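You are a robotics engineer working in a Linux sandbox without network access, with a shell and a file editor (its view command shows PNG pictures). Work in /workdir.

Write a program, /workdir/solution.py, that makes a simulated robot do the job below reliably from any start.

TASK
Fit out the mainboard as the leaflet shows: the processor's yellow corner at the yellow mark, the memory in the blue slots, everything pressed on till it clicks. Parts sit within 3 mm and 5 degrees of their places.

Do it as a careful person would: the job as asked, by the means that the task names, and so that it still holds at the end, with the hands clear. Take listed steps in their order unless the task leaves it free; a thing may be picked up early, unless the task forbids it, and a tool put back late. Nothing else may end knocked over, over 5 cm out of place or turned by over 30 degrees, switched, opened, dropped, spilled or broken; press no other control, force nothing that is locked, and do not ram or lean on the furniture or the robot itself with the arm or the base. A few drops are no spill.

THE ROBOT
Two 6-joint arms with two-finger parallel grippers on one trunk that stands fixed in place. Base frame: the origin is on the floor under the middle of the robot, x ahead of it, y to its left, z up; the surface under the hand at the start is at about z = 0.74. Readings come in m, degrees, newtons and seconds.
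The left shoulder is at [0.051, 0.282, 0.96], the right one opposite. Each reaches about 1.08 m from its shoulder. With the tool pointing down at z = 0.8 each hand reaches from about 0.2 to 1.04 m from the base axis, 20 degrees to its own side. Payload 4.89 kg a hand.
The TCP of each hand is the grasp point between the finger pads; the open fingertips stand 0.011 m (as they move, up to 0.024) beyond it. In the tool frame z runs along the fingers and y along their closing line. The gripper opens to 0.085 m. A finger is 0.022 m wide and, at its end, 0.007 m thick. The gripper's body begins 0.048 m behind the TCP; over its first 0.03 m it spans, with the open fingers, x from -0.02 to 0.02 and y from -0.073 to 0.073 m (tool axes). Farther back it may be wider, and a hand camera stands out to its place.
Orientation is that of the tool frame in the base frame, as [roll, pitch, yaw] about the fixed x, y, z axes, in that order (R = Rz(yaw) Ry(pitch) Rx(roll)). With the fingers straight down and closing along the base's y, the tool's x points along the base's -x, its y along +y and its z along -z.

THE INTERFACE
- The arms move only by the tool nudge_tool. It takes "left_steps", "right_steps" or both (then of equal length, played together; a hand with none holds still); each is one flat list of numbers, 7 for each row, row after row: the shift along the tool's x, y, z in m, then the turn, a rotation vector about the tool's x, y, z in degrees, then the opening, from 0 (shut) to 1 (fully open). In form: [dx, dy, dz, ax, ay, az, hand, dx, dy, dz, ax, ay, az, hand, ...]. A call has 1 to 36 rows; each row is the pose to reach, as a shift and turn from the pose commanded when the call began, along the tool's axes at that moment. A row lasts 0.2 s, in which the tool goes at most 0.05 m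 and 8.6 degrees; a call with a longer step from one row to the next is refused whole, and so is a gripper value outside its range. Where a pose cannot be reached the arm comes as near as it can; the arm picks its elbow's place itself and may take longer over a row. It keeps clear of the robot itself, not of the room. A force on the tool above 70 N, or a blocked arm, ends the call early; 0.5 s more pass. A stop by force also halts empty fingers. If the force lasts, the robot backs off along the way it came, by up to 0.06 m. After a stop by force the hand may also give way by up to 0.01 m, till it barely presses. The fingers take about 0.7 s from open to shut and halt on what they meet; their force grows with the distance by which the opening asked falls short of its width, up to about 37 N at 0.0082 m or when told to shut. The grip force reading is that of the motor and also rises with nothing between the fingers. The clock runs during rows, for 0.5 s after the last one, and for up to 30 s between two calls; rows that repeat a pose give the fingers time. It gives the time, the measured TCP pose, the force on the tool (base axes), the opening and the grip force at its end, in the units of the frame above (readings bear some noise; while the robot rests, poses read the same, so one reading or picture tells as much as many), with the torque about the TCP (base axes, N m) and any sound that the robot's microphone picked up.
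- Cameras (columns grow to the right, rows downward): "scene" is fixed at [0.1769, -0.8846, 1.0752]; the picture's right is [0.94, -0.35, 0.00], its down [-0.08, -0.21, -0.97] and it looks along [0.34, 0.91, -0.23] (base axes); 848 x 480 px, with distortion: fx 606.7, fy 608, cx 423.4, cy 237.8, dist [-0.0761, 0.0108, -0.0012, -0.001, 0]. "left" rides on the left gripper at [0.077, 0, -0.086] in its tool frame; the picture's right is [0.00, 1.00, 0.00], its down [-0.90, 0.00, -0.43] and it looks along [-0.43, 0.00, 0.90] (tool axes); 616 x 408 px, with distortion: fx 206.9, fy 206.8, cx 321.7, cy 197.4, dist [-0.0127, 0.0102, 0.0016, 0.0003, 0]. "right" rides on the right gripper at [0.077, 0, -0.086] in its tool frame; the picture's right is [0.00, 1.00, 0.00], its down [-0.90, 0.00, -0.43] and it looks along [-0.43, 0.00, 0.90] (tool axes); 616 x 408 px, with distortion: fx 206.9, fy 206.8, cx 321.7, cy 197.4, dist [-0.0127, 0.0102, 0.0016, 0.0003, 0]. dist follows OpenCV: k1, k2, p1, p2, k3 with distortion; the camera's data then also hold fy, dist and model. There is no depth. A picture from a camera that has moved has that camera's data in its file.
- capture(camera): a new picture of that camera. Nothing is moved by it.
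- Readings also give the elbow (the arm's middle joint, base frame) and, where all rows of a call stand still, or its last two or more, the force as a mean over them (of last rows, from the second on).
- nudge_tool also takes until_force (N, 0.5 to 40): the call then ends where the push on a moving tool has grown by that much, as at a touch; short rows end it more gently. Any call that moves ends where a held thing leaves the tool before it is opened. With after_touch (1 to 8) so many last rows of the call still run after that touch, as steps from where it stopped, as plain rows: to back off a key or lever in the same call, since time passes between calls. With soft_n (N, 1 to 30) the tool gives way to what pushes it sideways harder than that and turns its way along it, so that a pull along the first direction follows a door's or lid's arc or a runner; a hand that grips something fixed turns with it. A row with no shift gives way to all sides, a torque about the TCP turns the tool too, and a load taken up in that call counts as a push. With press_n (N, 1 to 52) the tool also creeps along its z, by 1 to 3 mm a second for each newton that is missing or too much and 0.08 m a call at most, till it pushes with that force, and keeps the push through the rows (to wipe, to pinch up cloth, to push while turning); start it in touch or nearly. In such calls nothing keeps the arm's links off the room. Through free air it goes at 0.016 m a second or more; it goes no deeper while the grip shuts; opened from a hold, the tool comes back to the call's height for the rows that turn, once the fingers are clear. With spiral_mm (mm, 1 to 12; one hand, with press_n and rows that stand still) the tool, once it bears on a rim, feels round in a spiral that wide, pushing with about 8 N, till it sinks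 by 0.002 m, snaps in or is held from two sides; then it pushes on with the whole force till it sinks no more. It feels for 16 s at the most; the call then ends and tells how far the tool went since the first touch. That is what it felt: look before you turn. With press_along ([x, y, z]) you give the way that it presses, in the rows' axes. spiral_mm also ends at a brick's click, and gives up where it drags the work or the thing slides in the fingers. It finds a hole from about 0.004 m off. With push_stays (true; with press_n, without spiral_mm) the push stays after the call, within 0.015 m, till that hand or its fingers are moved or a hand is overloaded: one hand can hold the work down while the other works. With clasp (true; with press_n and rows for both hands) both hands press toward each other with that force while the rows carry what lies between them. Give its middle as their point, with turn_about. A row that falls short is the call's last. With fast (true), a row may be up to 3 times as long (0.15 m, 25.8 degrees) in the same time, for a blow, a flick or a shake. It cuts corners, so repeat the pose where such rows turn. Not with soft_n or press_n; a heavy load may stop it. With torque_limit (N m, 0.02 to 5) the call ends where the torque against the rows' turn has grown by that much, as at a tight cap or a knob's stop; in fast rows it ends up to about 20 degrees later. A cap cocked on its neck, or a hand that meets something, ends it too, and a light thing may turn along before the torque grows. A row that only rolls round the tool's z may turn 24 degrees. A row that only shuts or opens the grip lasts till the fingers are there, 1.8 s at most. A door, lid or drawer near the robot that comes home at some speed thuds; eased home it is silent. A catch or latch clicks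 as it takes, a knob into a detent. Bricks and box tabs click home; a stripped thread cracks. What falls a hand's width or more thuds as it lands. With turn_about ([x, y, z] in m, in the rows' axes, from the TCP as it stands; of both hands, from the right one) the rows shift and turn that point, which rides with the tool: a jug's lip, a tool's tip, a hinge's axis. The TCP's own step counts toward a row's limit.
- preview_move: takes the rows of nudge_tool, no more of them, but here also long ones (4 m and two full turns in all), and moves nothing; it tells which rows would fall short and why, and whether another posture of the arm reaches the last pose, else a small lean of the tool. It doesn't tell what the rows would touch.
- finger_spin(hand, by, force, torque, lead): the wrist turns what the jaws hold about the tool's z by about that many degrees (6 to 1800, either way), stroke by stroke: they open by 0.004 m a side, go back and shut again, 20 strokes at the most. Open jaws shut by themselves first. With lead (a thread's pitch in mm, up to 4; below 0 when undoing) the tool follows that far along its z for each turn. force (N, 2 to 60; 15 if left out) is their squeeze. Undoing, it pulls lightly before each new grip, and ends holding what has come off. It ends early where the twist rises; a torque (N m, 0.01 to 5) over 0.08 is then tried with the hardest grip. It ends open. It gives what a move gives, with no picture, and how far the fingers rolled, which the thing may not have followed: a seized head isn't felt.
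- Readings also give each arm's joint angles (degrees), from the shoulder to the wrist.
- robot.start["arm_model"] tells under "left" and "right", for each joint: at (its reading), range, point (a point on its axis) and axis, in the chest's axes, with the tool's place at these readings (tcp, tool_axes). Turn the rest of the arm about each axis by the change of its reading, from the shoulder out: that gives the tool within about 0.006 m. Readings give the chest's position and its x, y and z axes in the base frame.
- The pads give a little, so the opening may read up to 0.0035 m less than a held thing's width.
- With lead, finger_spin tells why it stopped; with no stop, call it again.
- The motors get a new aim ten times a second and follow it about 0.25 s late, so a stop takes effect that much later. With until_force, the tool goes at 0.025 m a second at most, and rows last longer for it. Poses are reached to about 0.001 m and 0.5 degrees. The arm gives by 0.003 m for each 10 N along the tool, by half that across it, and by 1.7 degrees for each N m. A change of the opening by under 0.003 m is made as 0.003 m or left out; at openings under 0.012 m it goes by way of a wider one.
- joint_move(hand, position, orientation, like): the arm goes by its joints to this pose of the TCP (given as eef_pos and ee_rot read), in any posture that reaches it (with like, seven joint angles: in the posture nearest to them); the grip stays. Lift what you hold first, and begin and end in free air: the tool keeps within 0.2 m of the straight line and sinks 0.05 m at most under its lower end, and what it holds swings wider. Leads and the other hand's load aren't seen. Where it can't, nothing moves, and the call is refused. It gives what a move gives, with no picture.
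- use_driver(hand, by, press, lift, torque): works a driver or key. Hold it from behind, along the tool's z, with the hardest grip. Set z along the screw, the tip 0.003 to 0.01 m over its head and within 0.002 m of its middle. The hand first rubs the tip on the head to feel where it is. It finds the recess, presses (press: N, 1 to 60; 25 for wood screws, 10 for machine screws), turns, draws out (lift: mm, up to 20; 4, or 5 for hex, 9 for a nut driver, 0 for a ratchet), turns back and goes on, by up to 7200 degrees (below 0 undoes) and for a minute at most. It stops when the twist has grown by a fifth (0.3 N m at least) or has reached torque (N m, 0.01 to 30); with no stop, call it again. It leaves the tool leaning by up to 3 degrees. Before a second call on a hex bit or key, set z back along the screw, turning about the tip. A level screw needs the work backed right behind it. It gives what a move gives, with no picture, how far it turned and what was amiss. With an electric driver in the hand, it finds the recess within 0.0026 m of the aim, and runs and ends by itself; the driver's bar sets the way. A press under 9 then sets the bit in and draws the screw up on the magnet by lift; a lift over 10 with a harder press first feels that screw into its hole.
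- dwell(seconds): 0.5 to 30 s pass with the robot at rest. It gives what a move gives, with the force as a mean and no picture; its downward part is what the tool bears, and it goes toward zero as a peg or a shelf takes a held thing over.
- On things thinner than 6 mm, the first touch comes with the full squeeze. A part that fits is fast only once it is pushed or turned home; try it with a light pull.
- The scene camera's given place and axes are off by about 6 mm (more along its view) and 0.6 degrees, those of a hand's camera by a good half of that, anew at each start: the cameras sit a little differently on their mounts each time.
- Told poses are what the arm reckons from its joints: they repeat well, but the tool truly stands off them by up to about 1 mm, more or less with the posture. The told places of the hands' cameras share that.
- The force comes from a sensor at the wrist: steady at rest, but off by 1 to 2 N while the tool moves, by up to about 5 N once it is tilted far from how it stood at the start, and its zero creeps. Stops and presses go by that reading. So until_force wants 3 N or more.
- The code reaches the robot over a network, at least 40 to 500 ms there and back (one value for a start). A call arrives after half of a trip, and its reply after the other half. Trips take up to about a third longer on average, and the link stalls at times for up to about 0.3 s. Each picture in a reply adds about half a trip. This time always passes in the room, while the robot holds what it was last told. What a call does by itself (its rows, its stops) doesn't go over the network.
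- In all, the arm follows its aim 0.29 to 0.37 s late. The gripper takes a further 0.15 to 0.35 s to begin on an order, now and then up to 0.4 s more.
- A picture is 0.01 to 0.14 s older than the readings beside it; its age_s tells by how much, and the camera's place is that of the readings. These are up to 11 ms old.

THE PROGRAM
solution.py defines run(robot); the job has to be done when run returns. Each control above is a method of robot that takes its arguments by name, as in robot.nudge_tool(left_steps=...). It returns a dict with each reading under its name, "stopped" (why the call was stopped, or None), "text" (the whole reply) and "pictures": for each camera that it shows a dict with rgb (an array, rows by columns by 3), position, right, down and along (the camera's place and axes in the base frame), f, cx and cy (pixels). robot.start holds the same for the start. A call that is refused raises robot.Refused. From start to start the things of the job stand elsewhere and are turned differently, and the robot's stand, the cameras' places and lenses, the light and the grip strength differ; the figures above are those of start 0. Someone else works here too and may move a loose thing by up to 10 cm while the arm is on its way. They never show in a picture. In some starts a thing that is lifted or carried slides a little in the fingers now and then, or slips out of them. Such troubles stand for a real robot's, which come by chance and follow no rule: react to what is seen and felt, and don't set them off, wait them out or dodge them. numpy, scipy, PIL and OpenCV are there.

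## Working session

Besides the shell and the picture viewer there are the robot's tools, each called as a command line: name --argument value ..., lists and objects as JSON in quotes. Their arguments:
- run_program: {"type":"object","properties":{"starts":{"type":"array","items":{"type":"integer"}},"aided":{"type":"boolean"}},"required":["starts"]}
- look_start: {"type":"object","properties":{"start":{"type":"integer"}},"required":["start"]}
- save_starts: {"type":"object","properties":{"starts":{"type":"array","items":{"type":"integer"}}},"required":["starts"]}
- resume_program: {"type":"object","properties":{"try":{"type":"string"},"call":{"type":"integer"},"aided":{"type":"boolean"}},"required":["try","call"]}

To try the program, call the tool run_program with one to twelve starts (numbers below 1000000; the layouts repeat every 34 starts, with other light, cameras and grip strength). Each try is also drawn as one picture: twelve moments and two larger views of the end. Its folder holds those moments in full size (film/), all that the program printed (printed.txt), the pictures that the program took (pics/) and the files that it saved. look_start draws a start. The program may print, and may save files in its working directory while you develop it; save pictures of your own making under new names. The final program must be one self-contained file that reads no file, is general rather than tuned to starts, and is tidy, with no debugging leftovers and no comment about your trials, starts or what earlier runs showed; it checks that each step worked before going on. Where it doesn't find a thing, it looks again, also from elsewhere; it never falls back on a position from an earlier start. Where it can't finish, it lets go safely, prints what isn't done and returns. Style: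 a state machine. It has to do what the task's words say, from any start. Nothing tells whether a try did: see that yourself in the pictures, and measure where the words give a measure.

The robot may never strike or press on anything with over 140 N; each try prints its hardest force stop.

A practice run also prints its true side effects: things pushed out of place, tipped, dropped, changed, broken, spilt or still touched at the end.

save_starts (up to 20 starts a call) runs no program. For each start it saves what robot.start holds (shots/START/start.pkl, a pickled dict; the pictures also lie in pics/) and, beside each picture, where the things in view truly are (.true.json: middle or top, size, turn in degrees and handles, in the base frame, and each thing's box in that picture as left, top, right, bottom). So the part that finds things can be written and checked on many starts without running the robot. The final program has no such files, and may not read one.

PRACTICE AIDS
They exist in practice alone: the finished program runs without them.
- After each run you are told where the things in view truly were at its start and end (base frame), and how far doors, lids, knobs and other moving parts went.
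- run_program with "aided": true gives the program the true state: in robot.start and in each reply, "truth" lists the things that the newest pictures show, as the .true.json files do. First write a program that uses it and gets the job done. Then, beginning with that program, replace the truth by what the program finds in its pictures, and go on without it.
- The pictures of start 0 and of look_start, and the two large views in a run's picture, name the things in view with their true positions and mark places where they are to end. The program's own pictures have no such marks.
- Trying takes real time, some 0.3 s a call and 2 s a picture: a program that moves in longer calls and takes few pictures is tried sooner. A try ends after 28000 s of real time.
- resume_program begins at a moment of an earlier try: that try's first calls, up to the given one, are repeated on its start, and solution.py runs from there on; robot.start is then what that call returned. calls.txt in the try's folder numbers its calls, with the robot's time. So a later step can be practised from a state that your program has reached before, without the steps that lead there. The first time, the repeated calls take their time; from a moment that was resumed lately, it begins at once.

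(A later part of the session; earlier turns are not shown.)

```bash
cd /workdir/dev/src; cat b1_models.py c1_vision.py
```

```text
# ----------------------------------------------------------------------------------- models

CORNERS = list(product((1, -1), (1, -1)))
BOARD_HEIGHT = 19.6
SOCKET_X = 35

# The board's frame lies in the middle of its top face, with the ports toward +y.
BOARD = Shape(
    box(122, 122, (-1.6, 0), 'green'), box(137, 137, (-BOARD_HEIGHT, -9.6), 'metal'),
    box(about(SOCKET_X, 21.5), 21.5, (0, 2.9), 'black'),
    box(about(SOCKET_X, 16.5), 16.5, (0, 3), 'gold'),
    *[box(about(112 * i, 7), about(125 * j, 8), (-9.6, 3), 'red') for i, j in CORNERS],
    *[box(about(SOCKET_X + 39.5 * i, 7.5), about(39.5 * j, 7.5), (0, 13), 'black')
      for i, j in CORNERS],
    *[box(about(42, 68), about(y, 4), (0, 7), 'blue') for y in (-91, -72, 72, 91)],
    *[box(about(42, 68), about(y, 4), (0, 7), 'black') for y in (-81.5, -62.5, 62.5, 81.5)],
    *[box(about(42 + 70 * i, 2), about(77 * j, 18), (0, 13), 'white') for i, j in CORNERS],
    box(about(-50, 4.5), about(32, 46.5), (0, 11), 'black'),
    box(about(-92, 4.5), about(66, 14.5), (0, 11), 'white'),
    box(about(-104, 5.5), about(18, 10.5), (0, 7), 'red'),
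    box(about(-78, 20.7), about(-84, 20.7), (0, 6), 'plain'),
    box(about(104, 9.7), 52, (0, 6), 'plain'), box((86, 93), 40, (0, 8), 'black'),
    box((18, 70), (-118, -108), (0, 13), 'plain'),
    box((-7, 15), (102, 122), (0, 31.6), 'plain'), box((22, 74), (102, 122), (0, 27.6), 'plain'),
    box((81, 111), (102, 122), (0, 15.6), 'plain'),
    drum(12.5, (0, 3.5), 'black', -100, -22, sides=8),
    *[drum(3.5, (0, 8), 'metal', x, y, sides=4) for x, y in [
        (-110, 47), (-69, -48), (-37, -30), (-37, -41), (-64, 89), (-64, 99), (-92, -113),
        (-51, -112), (-40, -112)]])


def leaflet_patch(corners, depths, tone):
    flat = prism(corners, depths, tone, axis=X)
    return flat._replace(corners=carry(shift(z=5) @ turn('y', 29), flat.corners))


LEAFLET = Shape(leaflet_patch([(-219, 0), (219, 0), (226, 312), (-226, 312)], (-5, 9), 'light'),
                box((2, 180), 216, (0, 3), 'light'))
# The leaflet's lowest row of pictures, by which it is recognised.
LEAFLET_FOOT = Shape(
    leaflet_patch([(-216, 0), (110, 0), (110, 96), (-216, 96)], (0, 6), 'light'),
    leaflet_patch([(74, 31), (45, 86), (-26, 66), (1, 10)], (-0.2, 0), 'dark'),
    leaflet_patch([(-93, 9), (-93, 79), (-166, 79), (-166, 9)], (-0.2, 0), 'dark'))

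# A grip pinches its frame's origin along the frame's y, with the fingertips `depth` beyond it.
Grip = namedtuple('Grip', 'frame width depth')
CROSSWISE = turn('z', 90)
FLATWISE = turn('x', 90)


@dataclass(eq=False)
class Kind:
    """A sort of part; its frame lies at its foot and, once it is seated, parallel to the board's."""

    name: str
    shape: Shape
    seats: list              # where the parts of this kind go, in the board's frame
    grips: list              # the best first
    quality: float           # the least quality of a fit by which it counts as seen
    rim: float               # height over the seat at which it meets the seat's rim
    catch: float             # height at which it rests, or is let go, once it has entered
    symmetry: int = 1        # how many turns about z leave it the same
    lookalikes: int = 1      # how many turns leave it the same but for marks and fins
    reversible: bool = False  # whether it has the same outline upside down
    fins: float = 0.0        # the pitch of the fins that run along its x, if it has any
    wired: bool = False      # whether a plug and its leads sit on one half of its -x side
    stands: bool = True      # whether it stands upright on the bare table
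    clicks: bool = True
    sunken: bool = False     # whether its seat leaves no room for the fingers
    slack: float = 8.0       # how much wider the fingers open to let it go
    push_at: tuple = ((0, 0),)

    @cached_property
    def turns(self):
        return np.array([turn('z', 360 * k / self.symmetry) for k in range(self.symmetry)])


PROCESSOR = Kind(
    'processor',
    Shape(box(18.75, 18.75, (0, 1.2), 'green'), box(16, 16, (1.2, 4.4), 'metal'),
          prism([(-15.6, 15.6), (-15.6, 6), (-6, 15.6)], (4.4, 4.45), 'gold')),
    seats=[(SOCKET_X, 0, 3)],
    grips=[Grip(shift(z=0.6) @ way, 37.5, 5) for way in (shift(), CROSSWISE)]
    + [Grip(shift(z=2.8) @ way, 32, 1.2) for way in (shift(), CROSSWISE)],
    quality=0.33, rim=6, catch=7, lookalikes=4, clicks=False, sunken=True)

PROCESSOR_SINK = Kind(
    'processor heat sink',
    Shape(drum(16, (0, 3), 'red', sides=8), box(44, 44, (3, 6), 'grey'),
          box(29, 29, (6, 31.8), 'metal'), box(29, 29, (31.8, 32), 'plain'),
          *[drum(2.4, (2.9, 6.1), 'dark', 37.5 * i, 37.5 * j, sides=8) for i, j in CORNERS],
          *[box(about(25 * i, 3.2), about(25 * j, 3.2), (32, 33), 'black') for i, j in CORNERS]),
    seats=[(SOCKET_X, 0, 7.4)],
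    grips=[Grip(shift(z=22) @ way, 58, 10) for way in (shift(), CROSSWISE)],
    quality=0.36, rim=6, catch=0, symmetry=2, lookalikes=4, fins=3, clicks=False, slack=14)

PIN = Kind(
    'push pin',
    Shape(drum(1.7, (1, 12.3), 'light', sides=10), drum(4.2, (12.3, 25), 'black', sides=14),
          drum(6, (25, 35.6), 'black')),
    seats=[(SOCKET_X + 37.5 * i, 37.5 * j, 0.9) for i, j in CORNERS],
    grips=[Grip(shift(z=30.5), 12, 7.5), Grip(shift(z=16), 8.4, 3.5),
           Grip(shift(z=18) @ FLATWISE, 35.5, 3)],
    quality=0.36, rim=13, catch=9, symmetry=24, stands=False)

FAN = Kind(
    'cooler fan',
    Shape(prism([(30, 27.5), (27.5, 30), (-27.5, 30), (-30, 27.5), (-30, -27.5), (-27.5, -30),
                 (27.5, -30), (30, -27.5)], (0, 15), 'dark'),
          drum(10.3, (15, 15.05), 'purple'),
          *[drum(2.2, (-0.05, 15.05), 'black', 25 * i, 25 * j, sides=10) for i, j in CORNERS]),
    seats=[(SOCKET_X, 0, 39.4)],
    grips=[Grip(shift(z=7.5) @ way, 60, 5.5) for way in (shift(), CROSSWISE)],
    quality=0.36, rim=5, catch=3, lookalikes=4, reversible=True, wired=True, slack=14)

SQUARE_SINK = Kind(
    'square heat sink', Shape(box(17.5, 17.9, (0, 18), 'gold')),
    seats=[(-78, -84, 2.5)],
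    grips=[Grip(shift(z=12), 36, 6), Grip(shift(z=12) @ CROSSWISE, 35, 6)],
    quality=0.26, rim=4, catch=1.5, symmetry=2, lookalikes=4, reversible=True, fins=3.85)

NARROW_SINK = Kind(
    'narrow heat sink', Shape(box(7, 22, (0, 24), 'blue')),
    seats=[(104, -27, 2.5), (104, 27, 2.5)],
    grips=[Grip(shift(z=17) @ CROSSWISE, 14, 6), Grip(shift(z=14), 44, 5),
           Grip(shift(z=12) @ FLATWISE, 24, 4)],
    quality=0.26, rim=4, catch=1.5, symmetry=2, reversible=True, fins=3.9, slack=6)

MEMORY = Kind(
    'memory stick',
    Shape(box(66.7, 0.65, (3.5, 31.25), 'green'), box(66.7, 0.65, (0, 3.5), 'gold'),
          *[box(about(side * (13.7 + 14.2 * k), 5.6), 1.8, (9.5, 22.5), 'black')
            for side in (-1, 1) for k in range(4)],
          box((-56, -15), (-1.9, -1.8), (10.5, 21.5), 'light')),
    seats=[(42, y, 2.5) for y in (-72, -91, 72, 91)],
    grips=[Grip(shift(z=27.5), 3.4, 3.4)]
    + [Grip(shift(x, 0, 15.6) @ FLATWISE, 31.25, 3) for x in (-28, 28, 0, -54, 54)],
    quality=0.26, rim=11, catch=6, lookalikes=2, stands=False, slack=3,
    push_at=((0, 0), (-45, 0), (45, 0)))

MODULE = Kind(
    'security module',
    Shape(box(0.8, 9, (9, 28), 'green'), box(3, 7.75, (0, 9), 'black'),
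          box((-2.3, -0.8), 5, (13, 22), 'black'), box((0.8, 2.3), 5, (13, 22), 'black')),
    seats=[(-104, 18, 2.3)],
    grips=[Grip(shift(z=22), 18, 8), Grip(shift(z=25) @ CROSSWISE, 1.6, 2.5),
           Grip(shift(z=4.5), 15.5, 2.5), Grip(shift(z=14) @ FLATWISE, 28, 2.5)],
    quality=0.28, rim=5, catch=2, stands=False, slack=6)

COIN = Kind(
    'coin cell', Shape(drum(10, (0.1, 3.1), 'plain'), drum(9.7, (0, 3.2), 'metal')),
    seats=[(-100, -22, 3.5)], grips=[Grip(shift(z=1.6), 20, 5.5)],
    quality=0.52, rim=5, catch=6, symmetry=24, reversible=True, sunken=True, slack=6)


def bracket(y):
    return [box((-14, 1.5), (y, y + 1), (8, 80), 'metal'), box((-14, 1.5), (y, y + 11), (79, 80), 'metal')]


NETWORK_CARD = Kind(
    'network card',
    Shape(box(0.8, (-27.7, 49.3), (8, 55.5), 'blue'), box(0.8, 10, (0, 8), 'gold'),
          box((-6.8, -0.8), (-7.7, 11.8), (8, 28.5), 'black'),
          box((-14, -0.8), (30.3, 49.3), (8, 24.5), 'metal'), *bracket(49.3)),
    seats=[(-92, 66, 3.2)],
    grips=[Grip(shift(0, 6, 46) @ CROSSWISE, 1.6, 9),
           Grip(shift(0, 28, 31.5) @ CROSSWISE @ FLATWISE, 47, 4),
           Grip(shift(0, -22, 31.5) @ CROSSWISE @ FLATWISE, 47, 4),
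           Grip(shift(0, 0, 27.75) @ CROSSWISE @ FLATWISE, 55.5, 4), Grip(shift(0, 11.3, 36), 78, 4)],
    quality=0.24, rim=8.5, catch=3, stands=False, slack=11)

VIDEO_CARD = Kind(
    'video card',
    Shape(box(0.8, (-61.3, 84), (8, 63), 'red'), box(0.8, 42, (0, 8), 'gold'),
          box((-12.5, -0.8), (-44, 40), (8.5, 57.5), 'black'),
          box((-10, -0.8), (73, 84), (20.5, 55), 'metal'), *bracket(84)),
    seats=[(-50, 32, 3.2)],
    grips=[Grip(shift(-5.8, 2, 50) @ CROSSWISE, 13.2, 11)]
    + [Grip(shift(0, y, 31.5) @ CROSSWISE @ FLATWISE, 63, 4) for y in (-28, 3, 34)],
    quality=0.24, rim=8.5, catch=3, stands=False, slack=10, push_at=((0, 0), (0, -35), (0, 35)))

# The leaflet's order.
KINDS = [PROCESSOR, PROCESSOR_SINK, PIN, FAN, SQUARE_SINK, NARROW_SINK, MEMORY, MODULE, COIN,
         NETWORK_CARD, VIDEO_CARD]


@dataclass(eq=False)
class Rack:
    """A holder on the table, and the places in it at which it offers parts."""

    shape: Shape
    stock: list

    @cached_property
    def stocked(self):
        parts = [part._replace(corners=part.corners + place)
                 for kind, place in self.stock for part in kind.shape.prisms]
        return Shape(*self.shape.prisms, *parts)


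RACKS = [
    Rack(Shape(box(25, 55, (0, 3), 'dark'), box(12, about(24, 12), (3, 14), 'dark'),
               drum(6, (3, 14), 'dark', 0, -36, sides=10)),
         [(PROCESSOR, (0, 24, 14)), (COIN, (0, -36, 14))]),
    Rack(Shape(box(78, 18, (0, 16.5), 'white')), [(PIN, (x, 0, 4)) for x in (60, 20, -20, -60)]),
    Rack(Shape(box(78, 70, (0, 12), 'white')), [(MEMORY, (0, y, 4)) for y in (-56, -20, 16, 52)]),
    Rack(Shape(box(55, 85, (0, 12), 'white')),
         [(MODULE, (-30, -69, 3)), (NETWORK_CARD, (-25, 4, 4)), (VIDEO_CARD, (33, -8, 4))]),
]

# ----------------------------------------------------------------------------------- vision

Fit = namedtuple('Fit', 'pose quality')
quality = attrgetter('quality')


def camera_pose(picture):
    pose = shift(*np.multiply(picture['position'], 1000))
    axes = np.column_stack([picture[name] for name in ('right', 'down', 'along')])
    pose[:3, :3] = Rotation.from_matrix(axes).as_matrix()
    return pose


def evenly_sharp(rgb):
    """Smooths a picture's grain, and sharpens it by as much as its edges are soft."""
    grey = rgb.mean(2)
    edges = cv2.Canny(grey.astype(np.uint8), 60, 120) > 0
    crisp, soft = (np.hypot(cv2.Sobel(image, -1, 1, 0), cv2.Sobel(image, -1, 0, 1))[edges] + 1
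                   for image in (grey, cv2.GaussianBlur(grey, (0, 0), 1.2)))
    amount = np.interp(np.median([*crisp / soft, 2]), (1.45, 1.7, 2.05), (1.6, 0.7, 0.1))
    rgb = cv2.GaussianBlur(rgb, (0, 0), 0.6)
    return rgb + np.float32(amount) * (rgb - cv2.GaussianBlur(rgb, (0, 0), 1.2))


class View:
    """An undistorted, white-balanced picture, where it was taken from, and the hands in it."""

    def __init__(self, picture, pose, gains, hands):
        self.focal = float(picture['f'])
        self.centre = np.array([picture['cx'], picture['cy']], float)
        ideal = np.array([[self.focal, 0, picture['cx']], [0, self.focal, picture['cy']], [0, 0, 1]])
        lens = ideal.copy()
        lens[1, 1] = picture.get('fy', self.focal)
        rgb = np.asarray(picture['rgb'], np.float32)
        self.size = np.array(rgb.shape[1::-1])
        maps = cv2.initUndistortRectifyMap(lens, np.array(picture.get('dist', [0] * 5), float),
                                           None, ideal, rgb.shape[1::-1], cv2.CV_32FC1)
        self.rgb = cv2.remap(evenly_sharp(rgb) * np.float32(gains), *maps, cv2.INTER_CUBIC,
                             borderMode=cv2.BORDER_REPLICATE)
        self.pose, self.hands = pose, hands

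    def masked(self, bodies):
        """A copy in which some more bodies count as covered."""
        view = copy(self)
        view.hands = [*self.hands, *bodies]
        vars(view).pop('open_pixels', None)
        return view

    @property
    def eye(self):
        return spot(self.pose)

    def pixels(self, local):
        """Pixel positions of points given in the camera's frame."""
        return self.centre + self.focal * local[..., :2] / np.maximum(local[..., 2:], 1.0)

    def project(self, points):
        return self.pixels(carry(inv(self.pose), points))

    def rays(self, pixels):
        return np.c_[(pixels - self.centre) / self.focal, np.ones(len(pixels))] @ self.pose[:3, :3].T

    def on_level(self, pixels, z):
        rays = self.rays(pixels)
        return self.eye + rays * (z - self.eye[Z]) / np.minimum(rays[:, 2:], -0.01)

    def grain(self, points):
        """The size of a pixel at some points."""
        return np.maximum((points - self.eye) @ self.pose[:3, Z], 20.0) / self.focal

    @cached_property
    def edge_distance(self):
        edges = cv2.Canny(np.clip(self.rgb, 0, 255).astype(np.uint8), 30, 60)
        return cv2.distanceTransform(255 - edges, cv2.DIST_L2, 3)

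    @cached_property
    def open_pixels(self):
        """A coarse mask of the pixels that no hand covers."""
        columns, rows = np.meshgrid(*(np.arange(2, n + 2, 4) for n in self.size))
        far = self.eye + 600 * self.rays(np.c_[columns.ravel(), rows.ravel()])
        return ~hidden(self.eye, far, self.hands).reshape(rows.shape)

    def framed(self, pixels):
        return np.all((pixels > 3) & (pixels < self.size - 4), -1)

    def shows(self, pixels):
        cell = np.clip(pixels, 0, self.size - 1).astype(int) >> 2
        return self.framed(pixels) & self.open_pixels[cell[..., 1], cell[..., 0]]

    def colours(self, pixels):
        flat = np.clip(pixels, -9, 9999).astype(np.float32).reshape(len(pixels), -1, 2)
        found = cv2.remap(self.rgb, flat, None, cv2.INTER_LINEAR, borderMode=cv2.BORDER_REPLICATE)
        return found.reshape(pixels.shape[:-1] + (3,))

    @cached_property
    def specks(self):
        """Pixel positions of the small bright components on green circuit board."""
        red = self.rgb[..., 0]
        blob = cv2.GaussianBlur(red, (0, 0), 0.8) - cv2.GaussianBlur(red, (0, 0), 2.4)
        ground = cv2.medianBlur(np.clip(self.rgb, 0, 255).astype(np.uint8), 9).astype(int)
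        green = ground[..., 1] > np.maximum(ground[..., 0] + 12, ground[..., 2] + 8)
        green = cv2.erode(green.astype(np.uint8), np.ones((5, 5)), borderValue=0)
        v, u = np.nonzero((blob == cv2.dilate(blob, np.ones((5, 5)))) & (blob > 9) & (green > 0))
        return np.c_[u + summit(blob[v, u - 1], blob[v, u], blob[v, u + 1]),
                     v + summit(blob[v - 1, u], blob[v, u], blob[v + 1, u])]


def summit(before, peak, after):
    """Where the parabola through three neighbouring samples has its top."""
    return np.clip((after - before) / np.maximum(2 * (2 * peak - before - after), 1e-6), -0.5, 0.5)


def contrast(first, second):
    return norm(first - second, axis=-1) / (norm(first + second, axis=-1) / 2 + 40)


def edge_likeness(inside, outside, inner, outer):
    """How well the colours on the two sides of edges fit the tones expected there."""
    same = likeness(outside, inner) * (inner < TONE['grey'])
    beyond = np.where(outer == TONE['other'], 1 - 0.6 * same, likeness(outside, outer))
    return likeness(inside, inner) * (0.3 + 0.7 * beyond)


def all_round(weights, normals):
    """Weights of outline points, summed up and marked down if they lie to one side only."""
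    total = weights.sum(-1)
    lean = np.einsum('...i,...ij->...j', weights, normals) / (total[..., None] + 1e-6) - normals.mean(-2)
    return total * (1 - 0.7 * np.minimum(np.sum(lean ** 2, -1), 1))


def rough_scores(shape, poses, views, play, stride=1):
    """A quick measure, from 0 to 1, of how well each of many poses explains the views."""
    if len(poses) > 1000 * stride:
        return np.concatenate([rough_scores(shape, half, views, play, stride)
                               for half in np.array_split(poses, 2)])
    directions, columns = shape.aspects
    columns = [column[:, ::stride] for column in columns]
    faces, edges, weight = np.zeros((3, len(poses)))
    for view in views:
        local = inv(view.pose) @ poses
        middle = spot(local, shape.middle)
        seen = np.flatnonzero(view.shows(view.pixels(middle)))
        if not len(seen):
            continue
        local, middle = local[seen], middle[seen]
        aspect = np.argmin(np.einsum('ni,nij->nj', middle, local[:, :3, :3]) @ directions.T, 1)
        points, across, inner, outer, surface, tones = (column[aspect] for column in columns)
        gap = across * np.maximum(1.3 * middle[:, Z] / view.focal, play)[:, None, None]
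        pixels = view.pixels(carry(local, np.hstack([points - gap, points + gap, surface])))
        inside, outside, face = np.split(view.colours(pixels), 3, 1)
        shown = view.shows(pixels[:, -tones.shape[1]:])
        sharp = np.minimum(contrast(inside, outside) / 0.35, 1)
        faces[seen] += np.mean(likeness(face, tones) * shown, 1)
        edges[seen] += all_round(sharp * edge_likeness(inside, outside, inner, outer),
                                 across @ local[:, :2, :3].transpose(0, 2, 1)) / inner.shape[1]
        weight[seen] += shown.mean(1)
    weight = np.maximum(weight, min(len(views), 2) * 0.9)
    return faces / weight * (0.2 + 0.8 * edges / weight)


def climb(shape, poses, views, spread, rounds=10, brood=24):
    """Improves each pose by random steps that shrink from round to round."""
    random = np.random.default_rng(0)
    rows = np.arange(len(poses))
    for scale in np.geomspace(1, 0.15, rounds):
        steps = random.normal(size=(len(poses), brood, 6)) * spread * scale
        steps *= random.random(steps.shape) < 0.6
        steps[:, 0] = 0
        trials = stepped(poses[:, None], steps, shape.middle)
        scores = rough_scores(shape, trials.reshape(-1, 4, 4), views, spread[X] * scale)
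        scores = scores.reshape(len(poses), brood)
        poses = trials[rows, scores.argmax(1)]
    return poses, scores.max(1)


class EdgeSearch:
    """A shape's outline in one view, with the picture's edges that lie across each point."""

    OFFSETS = np.arange(-18, 19) * 0.5

    def __init__(self, view, shape, pose, blockers):
        self.view = view
        grain = view.grain(spot(pose, shape.middle))
        line = shape.outline(spot(inv(pose), view.eye), 0.9 * grain)
        sides = [carry(pose, line.points + way * grain * line.across) for way in (-2.5, 2.5)]
        pixels = view.project(carry(pose, line.points))
        covered = hidden(view.eye, np.vstack(sides), [*blockers, *view.hands]).reshape(2, -1)
        keep = view.framed(pixels) & ~covered.any(0)
        self.points, self.pixels = line.points[keep], pixels[keep]
        self.share = keep.sum() / max(len(keep), 1)
        if not keep.any():
            return
        along = unit(np.cross(carry(pose, self.points) - view.eye, (sides[1] - sides[0])[keep]))
        tangent = unit(view.project(carry(pose, self.points) + along) - self.pixels)
        self.normals = np.c_[tangent[:, 1], -tangent[:, 0]]
        track = self.pixels[:, None] + self.normals[:, None] * self.OFFSETS[:, None]
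        left, right = (view.colours(track + way * tangent[:, None]) for way in (-0.7, 0.7))
        colour = (left + right) / 2
        slope = norm(colour[:, 3:-1] - colour[:, 1:-3], axis=-1)
        before, slope, after = slope[:, :-2], slope[:, 1:-1], slope[:, 2:]
        self.places = self.OFFSETS[3:-3] + 0.5 * summit(before, slope, after)
        step = contrast(colour[:, 4:-2], colour[:, 2:-4]) - 0.7 * contrast(left, right)[:, 3:-3]
        fitting = edge_likeness(colour[:, :-6], colour[:, 6:],
                                line.inner[keep, None], line.outer[keep, None])
        self.merits = ((slope >= before) & (slope > after)) * np.clip(step / 0.12 - 0.12, 0, 1)
        self.merits = self.merits * (0.1 + 0.9 * fitting)

    def pull(self, pose, pivot, blur):
        """Jacobian, pixel misses and weights of the outline points under a pose."""
        world = carry(pose, self.points)
        local = carry(inv(self.view.pose), world)
        now = np.sum((self.view.pixels(local) - self.pixels) * self.normals, 1)
        misses = self.places - now[:, None]
        weights = self.merits * np.exp(-0.5 * (misses / blur) ** 2)
        miss = np.sum(weights ** 2 * misses, 1) / (np.sum(weights ** 2, 1) + 1e-9)
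        depth = local[:, 2:]
        slope = np.c_[self.normals, -np.sum(self.normals * local[:, :2] / depth, 1)]
        slope = slope * self.view.focal / depth @ self.view.pose[:3, :3].T
        return np.c_[slope, np.cross(world - spot(pose, pivot), slope)], miss, weights.max(1)


def doubt(shifts, turns, frame=np.eye(4)):
    """The information matrix of a pose known to so many mm and degrees along a frame's axes."""
    axes = np.kron(np.eye(2), frame[:3, :3])
    sigma = np.r_[np.broadcast_to(shifts, 3), np.radians(np.broadcast_to(turns, 3))]
    return axes @ np.diag(sigma ** -2.0) @ axes.T


def refine(shape, pose, views, blockers, prior=None, blurs=(4.0, 2.0, 1.0)):
    """Draws a shape's outline onto the pictures' edges; prior is a pose and its information."""
    expected, information = prior or (pose, doubt(8, 15))
    for blur in blurs:
        searches = [EdgeSearch(view, shape, pose, blockers) for view in views]
        searches = [search for search in searches if len(search.points)]
        if not searches:
            return Fit(pose, 0.0)
        for width in blur * np.array([1, 1, 0.85, 0.7, 0.7]):
            pulls = [search.pull(pose, shape.middle, width) for search in searches]
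            slopes, misses, weights = (np.concatenate(column) for column in zip(*pulls))
            weighted = slopes.T * weights / max(width, 1.0) ** 2
            total = weighted @ slopes + information
            drift = step_between(pose, expected, shape.middle)
            pose = stepped(pose, np.linalg.solve(total, weighted @ misses + information @ drift),
                           shape.middle)
    agreement = [colour_agreement(shape, pose, search.view, blockers) for search in searches]
    shown = min(sum(search.share for search in searches) / min(len(views), 2), 1)
    support = sum(all_round(pull[2], search.normals) for pull, search in zip(pulls, searches))
    return Fit(pose, support / (len(weights) + 8) * np.sqrt(shown)
               * np.mean(np.concatenate(agreement + [[0.5]])))


def colour_agreement(shape, pose, view, blockers):
    """How well the picture's colours fit at those surface points that the view shows."""
    points, tones = shape.surface(spot(inv(pose), view.eye), 16)
    points = carry(pose, points)
    pixels = view.project(points)
    keep = view.framed(pixels) & ~hidden(view.eye, points, [*blockers, *view.hands])
    return likeness(view.colours(pixels[keep]), tones[keep]) if keep.any() else np.zeros(0)
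```

```bash
cd /workdir/dev/src; cat c2_search.py g_plan.py
```

```text
SLOT_DEPTH = 14    # how deep an upright part may stand in a rack or a seat


def attitudes(symmetry=1, fallen=False):
    """Ways in which a thing may be turned: upright, or else on any face and leaning too."""
    leans = [shift()]
    if fallen:
        spins = np.arange(0, 360 / symmetry, 90)
        leans += [turn('x', angle) @ turn('z', spin) for angle in (45, 90, 135) for spin in spins]
        leans.append(turn('x', 180))
    return [turn('z', yaw) @ lean for lean in leans
            for yaw in np.arange(0, 360 / (symmetry if abs(lean[Z, Z]) > 0.99 else 1), 15)]


def promising(shape, points, views):
    """Which points have one of a shape's main tones, and edges around them, in most views."""
    share = np.bincount(shape.aspects[1][-1].ravel()) / shape.aspects[1][-1].size
    votes, seen = np.zeros((2, len(points)))
    for view in views:
        pixels = view.project(points)
        shown = np.flatnonzero(view.shows(pixels))
        if len(shown):
            column, row = pixels[shown].round().astype(int).T
            fitting = np.max([likeness(view.rgb[row, column], tone)
                              for tone in np.flatnonzero(share > 0.15)], 0)
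            near_edge = view.edge_distance[row, column] < 0.7 * shape.radius / view.grain(points[shown])
            votes[shown] += (fitting > 0.4) & near_edge
            seen[shown] += 1
    return votes > 0.6 * seen


def distinct(shape, poses, scores, count):
    """The best of many poses, leaving out near copies and crowds in one place."""
    order = np.argsort(-scores)[:4000]
    poses, chosen = poses[order], []
    middles, crowd = spot(poses, shape.middle), np.zeros(len(order))
    while len(chosen) < count and crowd.min() < 1:
        best = np.argmax(crowd < 1)
        chosen.append(poses[best])
        near = norm(middles - middles[best], axis=1) < 0.6 * shape.radius
        alike = np.sum(poses[:, :3, :3] * poses[best, :3, :3], (1, 2)) > 2.7
        crowd += near * np.where(alike, 1, 2.5 / count)
    return np.array(chosen)


def lattice(reach, spacing):
    """Level offsets in a square grid."""
    across = [np.arange(-(r // spacing), r // spacing + 1) * spacing for r in np.broadcast_to(reach, 2)]
    return np.stack(np.meshgrid(*across, [0.0]), -1).reshape(-1, 3)


def shifted(pose, offsets):
    poses = np.tile(pose, (len(offsets), 1, 1))
    poses[:, :3, 3] += offsets
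    return poses


def best_fits(shape, poses, views, blockers, play, upright):
    """Sifts poses that may be off by `play` down to a few fits that run into nothing else."""
    if not len(poses):
        return []
    for stride, keep in ((8, 20000), (3, 3000)):
        if len(poses) > keep:
            poses = poses[np.argsort(-rough_scores(shape, poses, views, play, stride))[:keep]]
    poses = distinct(shape, poses, rough_scores(shape, poses, views, play), 30)
    spread = [play, play] + ([0, 0, 0] if upright else [3, 0.2, 0.2]) + [0.12]
    poses = distinct(shape, *climb(shape, poses, views, np.array(spread)), 10)
    information = doubt((10, 10, 1), (0.3, 0.3, 10)) if upright else doubt(8, 15)
    fits = [refine(shape, pose, views, blockers, (pose, information)) for pose in poses]
    drawn = [shift(z=SLOT_DEPTH * (tilt_of(fit.pose) < 30)) @ fit.pose for fit in fits]
    return [fit for fit, pose in zip(fits, drawn) if clearance(Body(shape, pose), blockers, 0) > -4]


def resting_poses(shape, views, blockers, grid, ways, changes):
    """Poses worth a closer look: on the grid's level or, given changes, wherever there are some."""
    table, poses = grid[0, Z], []
    floor = np.maximum(ground(grid + [0, 0, 85], blockers if changes else []), table)
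    depths = [round(-carry(way, shape.corners - shape.middle)[:, Z].min()) for way in ways]
    for level in 6.6 * np.unique(np.round((floor - table) / 6.6)):
        borne = cKDTree(grid[floor > table + level - 4]).query(grid)[0] < 0.5 * shape.radius
        middles = {}
        for depth in set(depths):
            points = grid[borne & (floor < table + level + depth + 4)] + [0, 0, level + depth]
            points = points[promising(shape, points, views)]
            middles[depth] = points[changes.novelty(points) > 0.25] if changes else points
        poses += [shifted(way, middles[depth] - spot(way, shape.middle))
                  for way, depth in zip(ways, depths)]
    return np.concatenate(poses)


def search(shape, views, blockers, centre, reach, ways, changes=None):
    """Fits of a shape within reach of a point of the table, best first."""
    upright = all(tilt_of(way) < 1 for way in ways)
    twins = [Body(shape.wrapping, body.pose) for body in blockers if body.shape is shape]
    if twins:
        views = [view.masked(twins) for view in views]
    spacing = max(3.5, shape.radius / 7)
    poses = resting_poses(shape, views, blockers, lattice(reach, spacing) + centre, ways, changes)
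    weighed = changes.weighed if changes else lambda shape, fit: fit
    fits = [weighed(shape, fit) for fit in best_fits(shape, poses, views, blockers, spacing / 2, upright)]
    if fits:
        qualities = np.array([fit.quality for fit in fits])
        for pose in distinct(shape, np.array([fit.pose for fit in fits]), qualities, 2):
            turned = [stepped(pose, [0, 0, 0, 0, 0, k * np.pi / 2], shape.middle) for k in range(4)]
            nearby = lattice(0.6 * shape.radius, spacing / 3)
            poses = np.concatenate([shifted(start, nearby) for start in turned])
            fits += [weighed(shape, fit) for fit in best_fits(shape, poses, views, blockers, spacing / 5, upright)]
    return sorted(fits, key=quality, reverse=True)


def fit_in_hand(shape, hand_pose, place, views):
    """Fits a held part, which may have slid or swung between the pads since it had that place."""
    play, pinch = doubt((3, 0.15, 4), (0.4, 6, 0.15), hand_pose), spot(inv(place), (0, 0, -17))
    starts = [hand_pose @ stepped(place, [0, 0, -slide, 0, swing, 0], pinch)
              for slide, swing in product((0, 5, 10, -4), (0, -0.2, 0.2))]

    def merit(fit):
        distance, angle = apart(fit.pose, starts[0], pinch)
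        return fit.quality / (1 + distance / 40 + angle / 150)

    return max((refine(shape, start, views, [], (start, play)) for start in starts), key=merit)


def ripple(kind, pose, view, blockers):
    """How well a view shows stripes where a part has fins, and none where it has its sole."""
    block = max((part.corners for part in kind.shape.prisms), key=lambda corners: np.ptp(corners[:, Z]))
    (side, end, top), foot = block.max(0), block[:, Z].min()
    lines = [(0, top, (0, 0, 1), 2), (0, foot, (0, 0, -1), -2)]
    lines += [(way * side, z, (way, 0, 0), weight) for way in (1, -1)
              for z, weight in ((foot + 2, -1), ((foot + top) / 2, 1), (top - 2, 1))]
    along, total = np.arange(-0.7 * end, 0.7 * end, 0.5), 0
    wave = np.hanning(len(along)) * np.exp(2j * np.pi * along / kind.fins)
    for x, z, normal, weight in lines:
        points = carry(pose @ shift(x, 0, z), np.outer(along, (0, 1, 0)))
        pixels = view.project(points)
        shown = view.framed(pixels) & ~hidden(view.eye, points, [*blockers, *view.hands])
        light = view.colours(pixels).max(-1) + 1
        stripes = 4 * abs(np.mean(wave * (light / light.mean() - 1)))
        facing = pose[:3, :3] @ normal @ unit(view.eye - points.mean(0))
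        total += weight * (stripes - 0.12) * max(facing - 0.2, 0) * (shown.mean() > 0.8)
    return total


def glint(shape, pose, view):
    """How much a view shows one half of a shape's -x side lighter than the other."""
    left, near, _ = shape.corners.min(0)
    points = carry(pose, np.array([(left, y, shape.middle[Z]) for y in np.linspace(0.7, -0.7, 20) * near]))
    pixels = view.project(points)
    first, second = view.colours(pixels)[:, 0].reshape(2, -1).mean(1)
    facing = max(pose[:3, X] @ unit(points.mean(0) - view.eye) - 0.2, 0)
    return facing * (first - second - 12) * view.shows(pixels).all()


def right_way_round(kind, pose, views, blockers):
    """Of the turns that give a part the same outline, the one that its marks and fins show."""
    shape = kind.shape
    flips = [shift(), shift(z=2 * shape.middle[Z]) @ turn('x', 180)][:1 + kind.reversible]
    poses = np.array([pose @ flip @ turn('z', 360 * k / kind.lookalikes) for flip in flips
                      for k in range(max(kind.lookalikes // kind.symmetry, 1))])
    evidence = 4 * poses[:, Z, Z] + 2 * (np.arange(len(poses)) == 0)
    for view in views:
        points = carry(pose, shape.surface(spot(inv(pose), view.eye), 70)[0])
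        pixels = view.project(points)
        area = cv2.contourArea(cv2.convexHull(pixels.astype(np.float32))) / len(points)
        shown = view.framed(pixels) & ~hidden(view.eye, points, [*blockers, *view.hands])
        for index, back in enumerate(inv(poses)):
            tones = shape.cast(spot(back, view.eye), carry(back, points))[1]
            evidence[index] += (40 * ripple(kind, poses[index], view, blockers) if kind.fins
                                else area * likeness(view.colours(pixels), tones)[shown].sum())
            evidence[index] += kind.wired and glint(shape, poses[index], view)
    return poses[evidence.argmax()]


class Changes:
    """What differs between earlier views and new ones from the same places."""

    SAME, EXPLAINED, NEW = range(3)

    def __init__(self, before, after, level, things, gone, come):
        self.views, self.things, self.masks = after, things, []
        for old, new in zip(before, after):
            bare = likeness(new.rgb, TONE['light']) > 0.5
            explained = self.cover(new, come, 5) | self.cover(new, gone, 31) & bare
            self.masks.append(self.differs(old, new, level) * (self.NEW - explained))

    @staticmethod
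    def differs(old, new, level):
        pixels = np.stack(np.meshgrid(*map(np.arange, new.size)), -1)
        then = old.colours(old.project(new.on_level(pixels.reshape(-1, 2), level)).reshape(pixels.shape))
        then *= np.median((new.rgb / then.clip(1))[then.min(-1) > 80], 0)
        near = np.ones((3, 3))
        excess = np.maximum(new.rgb - cv2.dilate(then, near), cv2.erode(then, near) - new.rgb).clip(0)
        differs = norm(cv2.GaussianBlur(excess, (0, 0), 1), axis=-1) > 7 + 0.11 * norm(then, axis=-1)
        return cv2.dilate(differs.astype(np.uint8), near)

    @staticmethod
    def cover(view, bodies, margin):
        mask = np.zeros(view.size[::-1], np.uint8)
        for body in bodies:
            corners = view.project(carry(body.pose, body.shape.wrapping.corners))
            cv2.fillConvexPoly(mask, cv2.convexHull(corners.astype(np.int32)), 1)
        return cv2.dilate(mask, np.ones((margin, margin)))

    def votes(self, points):
        """For each point, how many views show it the same, changed by a known move, and new."""
        counts = np.zeros((3, len(points)))
        for view, mask in zip(self.views, self.masks):
            pixels = view.project(points)
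            seen = np.flatnonzero(view.shows(pixels))
            seen = seen[~hidden(view.eye, points[seen], self.things)]
            column, row = pixels[seen].round().astype(int).T
            counts[mask[row, column], seen] += 1
        return counts

    def novelty(self, points):
        """From 0 for points that look as they did to 1 for those at which something is new."""
        same, explained, new = self.votes(points)
        return (new + 0.6 * explained + 0.3) / (same + explained + new + 0.5)

    def weighed(self, shape, fit):
        """Marks a fit down if it rests on what has been there all along."""
        points = np.vstack([shape.surface(spot(inv(fit.pose), view.eye), 5)[0] for view in self.views])
        novelty = self.novelty(carry(fit.pose, points)).mean()
        return Fit(fit.pose, fit.quality * np.interp(novelty, (0.15, 0.7), (0.4, 1)))

    def places(self, grid, count):
        """The places over a level grid at which most is new, best first."""
        grid[:, Z] = ground(grid + [0, 0, 85], self.things) + 3
        same, _, new = self.votes(grid)
        weights = np.maximum(new - same / 2 - 0.9, 0) / (new + same + 1)
        points, weights = grid[weights > 0], weights[weights > 0]
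        for _ in range(count):
            if len(points):
                sums = [weights[near].sum() for near in cKDTree(points).query_ball_point(points, 20)]
                yield points[np.argmax(sums)]
                far = norm(points - points[np.argmax(sums)], axis=1) > 60
                points, weights = points[far], weights[far]


# --------------------------------------------------------------------------------- planning

APPROACH = 45.0    # from how far back the fingers come straight at a part
ROOM = 4.0         # a gap beside the fingers that is good enough

# A grasp is the hand's pose in a part's frame; a scant one takes a thin part off the ground.
# A stand adds the hand and the part's own pose.
Grasp = namedtuple('Grasp', 'hold width cost scant', defaults=[0, False])
Stand = namedtuple('Stand', 'cost hand grasp pose opening')
# A part goes from a stand to its seat, to the table to be taken anew, or to a taker in the air.
# With no goal it is only fetched out into the open.
Route = namedtuple('Route', 'start goal final taker', defaults=[False, None])


@lru_cache(None)
def grasps_of(kind):
    """All the ways to hold a part: each grip, pitched, off centre and less deep."""
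    grasps, part = [], [Body(kind.shape, shift())]
    for grip in kind.grips:
        lesser = abs(grip.width - kind.grips[0].width) > 2
        for flip, pitch, along, depth in product((0, 180), range(-180, 180, 15), (0, -4, 4, -8, 8),
                                                 (grip.depth, 0.6 * grip.depth, 0.5)):
            hold = (grip.frame @ turn('z', flip) @ turn('y', pitch)
                    @ shift(along, 0, fingertip(grip.width) - depth))
            if clearance(Body(gripper(grip.width + 1.5), hold), part, 1) > 0.2:
                cost = 3 * lesser + (along / 6) ** 2 + 8 * (1 - depth / grip.depth) ** 2
                grasps.append(Grasp(hold, grip.width, cost, scant=depth < 2))
    return grasps


def strain(hand, poses):
    """How awkward poses are for a hand: leaning, twisted, or over on the other hand's side."""
    across = np.maximum(-hand.outward * poses[..., Y, 3], 0)
    cost = (tilt_of(poses) / 22) ** 2 + (yaw_of(poses) / 110) ** 2 + across / 150
    return np.where((tilt_of(poses) < 68) & (across < 300), cost, np.inf)


class Site:
    """A place at which a part is taken or left, in any one of some poses."""

    def __init__(self, poses, slacks, others, least=0.4, approach=APPROACH):
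        self.poses, self.slacks, self.others = np.array(poses), slacks, others
        self.least, self.approach = least, approach

    def gap(self, pose, opening):
        return clearance(Body(gripper(opening), pose), self.others, ROOM)

    def stand(self, hand, grasp):
        """The best way for a hand to hold the part here by a grasp, if there is one."""
        strains, best = strain(hand, self.poses @ grasp.hold), Stand(np.inf, hand, grasp, None, 0)
        for index in np.argsort(strains):
            if strains[index] >= best.cost:
                break
            at = self.poses[index] @ grasp.hold
            way = [at @ shift(z=back) for back in (0, 12, 28, self.approach)]
            way += [shift(z=up) @ way[-1] for up in (50, 100)]
            if not (all(map(hand.reaches, (at, way[-2]))) and self.gap(at, grasp.width) > self.least):
                continue
            for slack in self.slacks:
                opening = min(grasp.width + slack, SPAN)
                gap = min(self.gap(pose, opening) for pose in way)
                cost = strains[index] + (ROOM - gap) / 2 + 8 / slack - 8 / self.slacks[0]
                if gap > self.least and cost < best.cost:
                    best = Stand(cost, hand, grasp, self.poses[index], opening)
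        return best


def cheapest(holds, sites, count=1):
    """The stands at all of some sites for those pairs of hand and grasp that cost the least."""
    bounds = [grasp.cost + sum(strain(hand, site.poses @ grasp.hold).min() for site in sites)
              for hand, grasp in holds]
    ranked = []
    for index in np.argsort(bounds):
        if bounds[index] >= (ranked[-1][0] if len(ranked) == count else np.inf):
            break
        (hand, grasp), stands = holds[index], []
        for site in sites:
            stands.append(site.stand(hand, grasp))
            if stands[-1].pose is None:
                break
        else:
            ranked.append((grasp.cost + sum(stand.cost for stand in stands), stands))
            ranked = sorted(ranked, key=lambda entry: entry[0])[:count]
    return [stands for _, stands in ranked]


def free_patch(bench, part):
    """A bare spot of the table, among the fixtures, that both hands reach."""
    low, high = bench.extent
    probe, others = Shape(box(1, 1, (2, 120))), bench.things(part)[1:]
    spots = lattice((high - low) / 2 - 20, 15) + [*(low + high) / 2, bench.table]

    def merit(point):
        room = clearance(Body(probe, shift(*point)), others, part.kind.shape.radius + 45)
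        reached = sum(hand.reaches(shift(z=130) @ shift(*point)) and hand.outward * point[Y] > -270
                      for hand in bench.hands)
        return room + 25 * reached - norm(point - spot(bench.board)) / 30

    return shift(*max(spots, key=merit))


def meeting(bench, part, giver, taker):
    """Stands in the air at which one hand can take a part over from the other, if any."""
    def side_by_side(first, second):
        still = [Body(gripper(second.width), second.hold)]
        return all(clearance(Body(gripper(first.width + slack), first.hold @ shift(z=back)),
                             still, 3) >= 2.5 for slack, back in ((0, 0), (12, 0), (12, 20), (12, 40)))

    for spin in part.kind.turns:
        grasps = giver.grasp, taker.grasp._replace(hold=spin @ taker.grasp.hold)
        if not (side_by_side(*grasps) and side_by_side(*grasps[::-1])):
            continue
        first, second = (grasp.hold[:3, Z] for grasp in grasps)
        up, left, attitude = unit(first + second), unit(first - second) * giver.hand.outward, shift()
        if norm(up) < 0.5 or norm(left) < 0.5:
            continue
        attitude[:3, :3] = np.cross(left, up), left, up
        for x, yaw in product((-60, -150), (0, 30, -30, 60, -60)):
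            pose = bench.board @ shift(x, 0, 140) @ turn('z', yaw) @ attitude
            site = Site([pose @ shift(*-part.kind.shape.middle)], [12], bench.things(part),
                        approach=2 * APPROACH)
            stands = site.stand(giver.hand, grasps[0]), site.stand(taker.hand, grasps[1])
            if all(stand.cost < np.inf for stand in stands):
                return stands
    return None


def plan_route(bench, part, seat, holds):
    """The next leg of a part's way to its seat, for one of some pairs of hand and grasp."""
    kind, others = part.kind, bench.things(part)
    source = [] if part.holder else [Site(part.pose @ kind.turns, (22, 13, 7, 4), others)]
    goal = Site(shift(z=kind.catch) @ seat @ kind.turns, [kind.slack], others)
    tight = Site(goal.poses, goal.slacks, others, least=-1)
    for stands in cheapest(holds, [tight] if part.holder else [*source, goal]):
        return Route(stands[0], stands[-1], final=True)
    if kind.stands:
        # It is set down upright or, if it is upside down, on an edge from which it tips upright.
        patch, tipping = free_patch(bench, part), [turn('zx', (spin, 75)) for spin in (0, 90, 180, 270)]
        for leans in [[shift()], tipping][:1 + (tilt_of(part.pose) > 100)]:
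            poses = [patch @ turn('z', yaw) @ shift(z=-carry(lean, kind.shape.corners)[:, Z].min()) @ lean
                     for yaw, lean in product(range(0, 360, 45), leans)]
            for stands in cheapest(holds, [*source, Site(poses, [kind.slack + 6], others)]):
                return Route(stands[0], stands[-1])
    givers = [Stand(0, *holds[0], None, 0)] if part.holder else [
        stand for stand, in cheapest(holds, source, 40)]
    takers = [stand for hand in bench.hands
              for stand, in cheapest(list(product([hand], grasps_of(kind))), [goal], 80)]
    pairs = [pair for pair in product(givers, takers) if pair[0].hand is not pair[1].hand]
    for giver, taker in sorted(pairs, key=lambda pair: sum(s.cost + s.grasp.cost for s in pair)):
        stands = meeting(bench, part, giver, taker)
        if stands:
            return Route(giver, stands[0], taker=stands[1])
    return Route(givers[0], None) if givers else None


def pushing_pose(hand, body, point, others):
    """Where a shut hand stands when its fingertips are on a body's top, over a point of it."""
    point = spot(body.pose, point)
    top = shift(*point[:2], max(ground(point[None] + [0, 0, 200], [body])[0], point[Z]))
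    leans = shift(), turn('y', -15) @ shift(10), turn('y', 40) @ shift(-11)
    holds = [(hand, Grasp(turn('z', yaw) @ lean @ shift(z=fingertip(0)), 0, cost=yaw % 90 == 0))
             for yaw in range(0, 360, 45) for lean in leans]
    for stand, in cheapest(holds, [Site([shift(z=1) @ top], [1], others)]):
        return top @ stand.grasp.hold
    raise Setback('the fingers cannot get at it to press it')


def ways_out(bench, part):
    """Level shifts that slide a part into more open ground, the best first."""
    shape, others = part.kind.shape, bench.things(part)
    around = (carry(part.pose, shape.edges[0][::8])[:, None] + lattice(14, 14)).reshape(-1, 3)
    low, high = bench.extent

    def fit(offset):
        return clearance(Body(shape, shift(*offset, 2) @ part.pose), others, 0)

    def hindrance(offset):
        end = part.middle[:2] + offset
        walls = ground(around + [*offset, 80], others) > around[:, Z].min() + 2
        jam = fit((0, 0)) - min(fit(share * offset) for share in (0.25, 0.5, 0.75, 1))
        return walls.mean() + max(jam, 0) / 3 + np.maximum(low - end, end - high).clip(0).sum() / 20

    offsets = [spot(turn('z', angle), (length, 0, 0))[:2]
               for length in (15, 30, 50) for angle in range(0, 360, 30)]
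    return sorted(offsets, key=hindrance)
```

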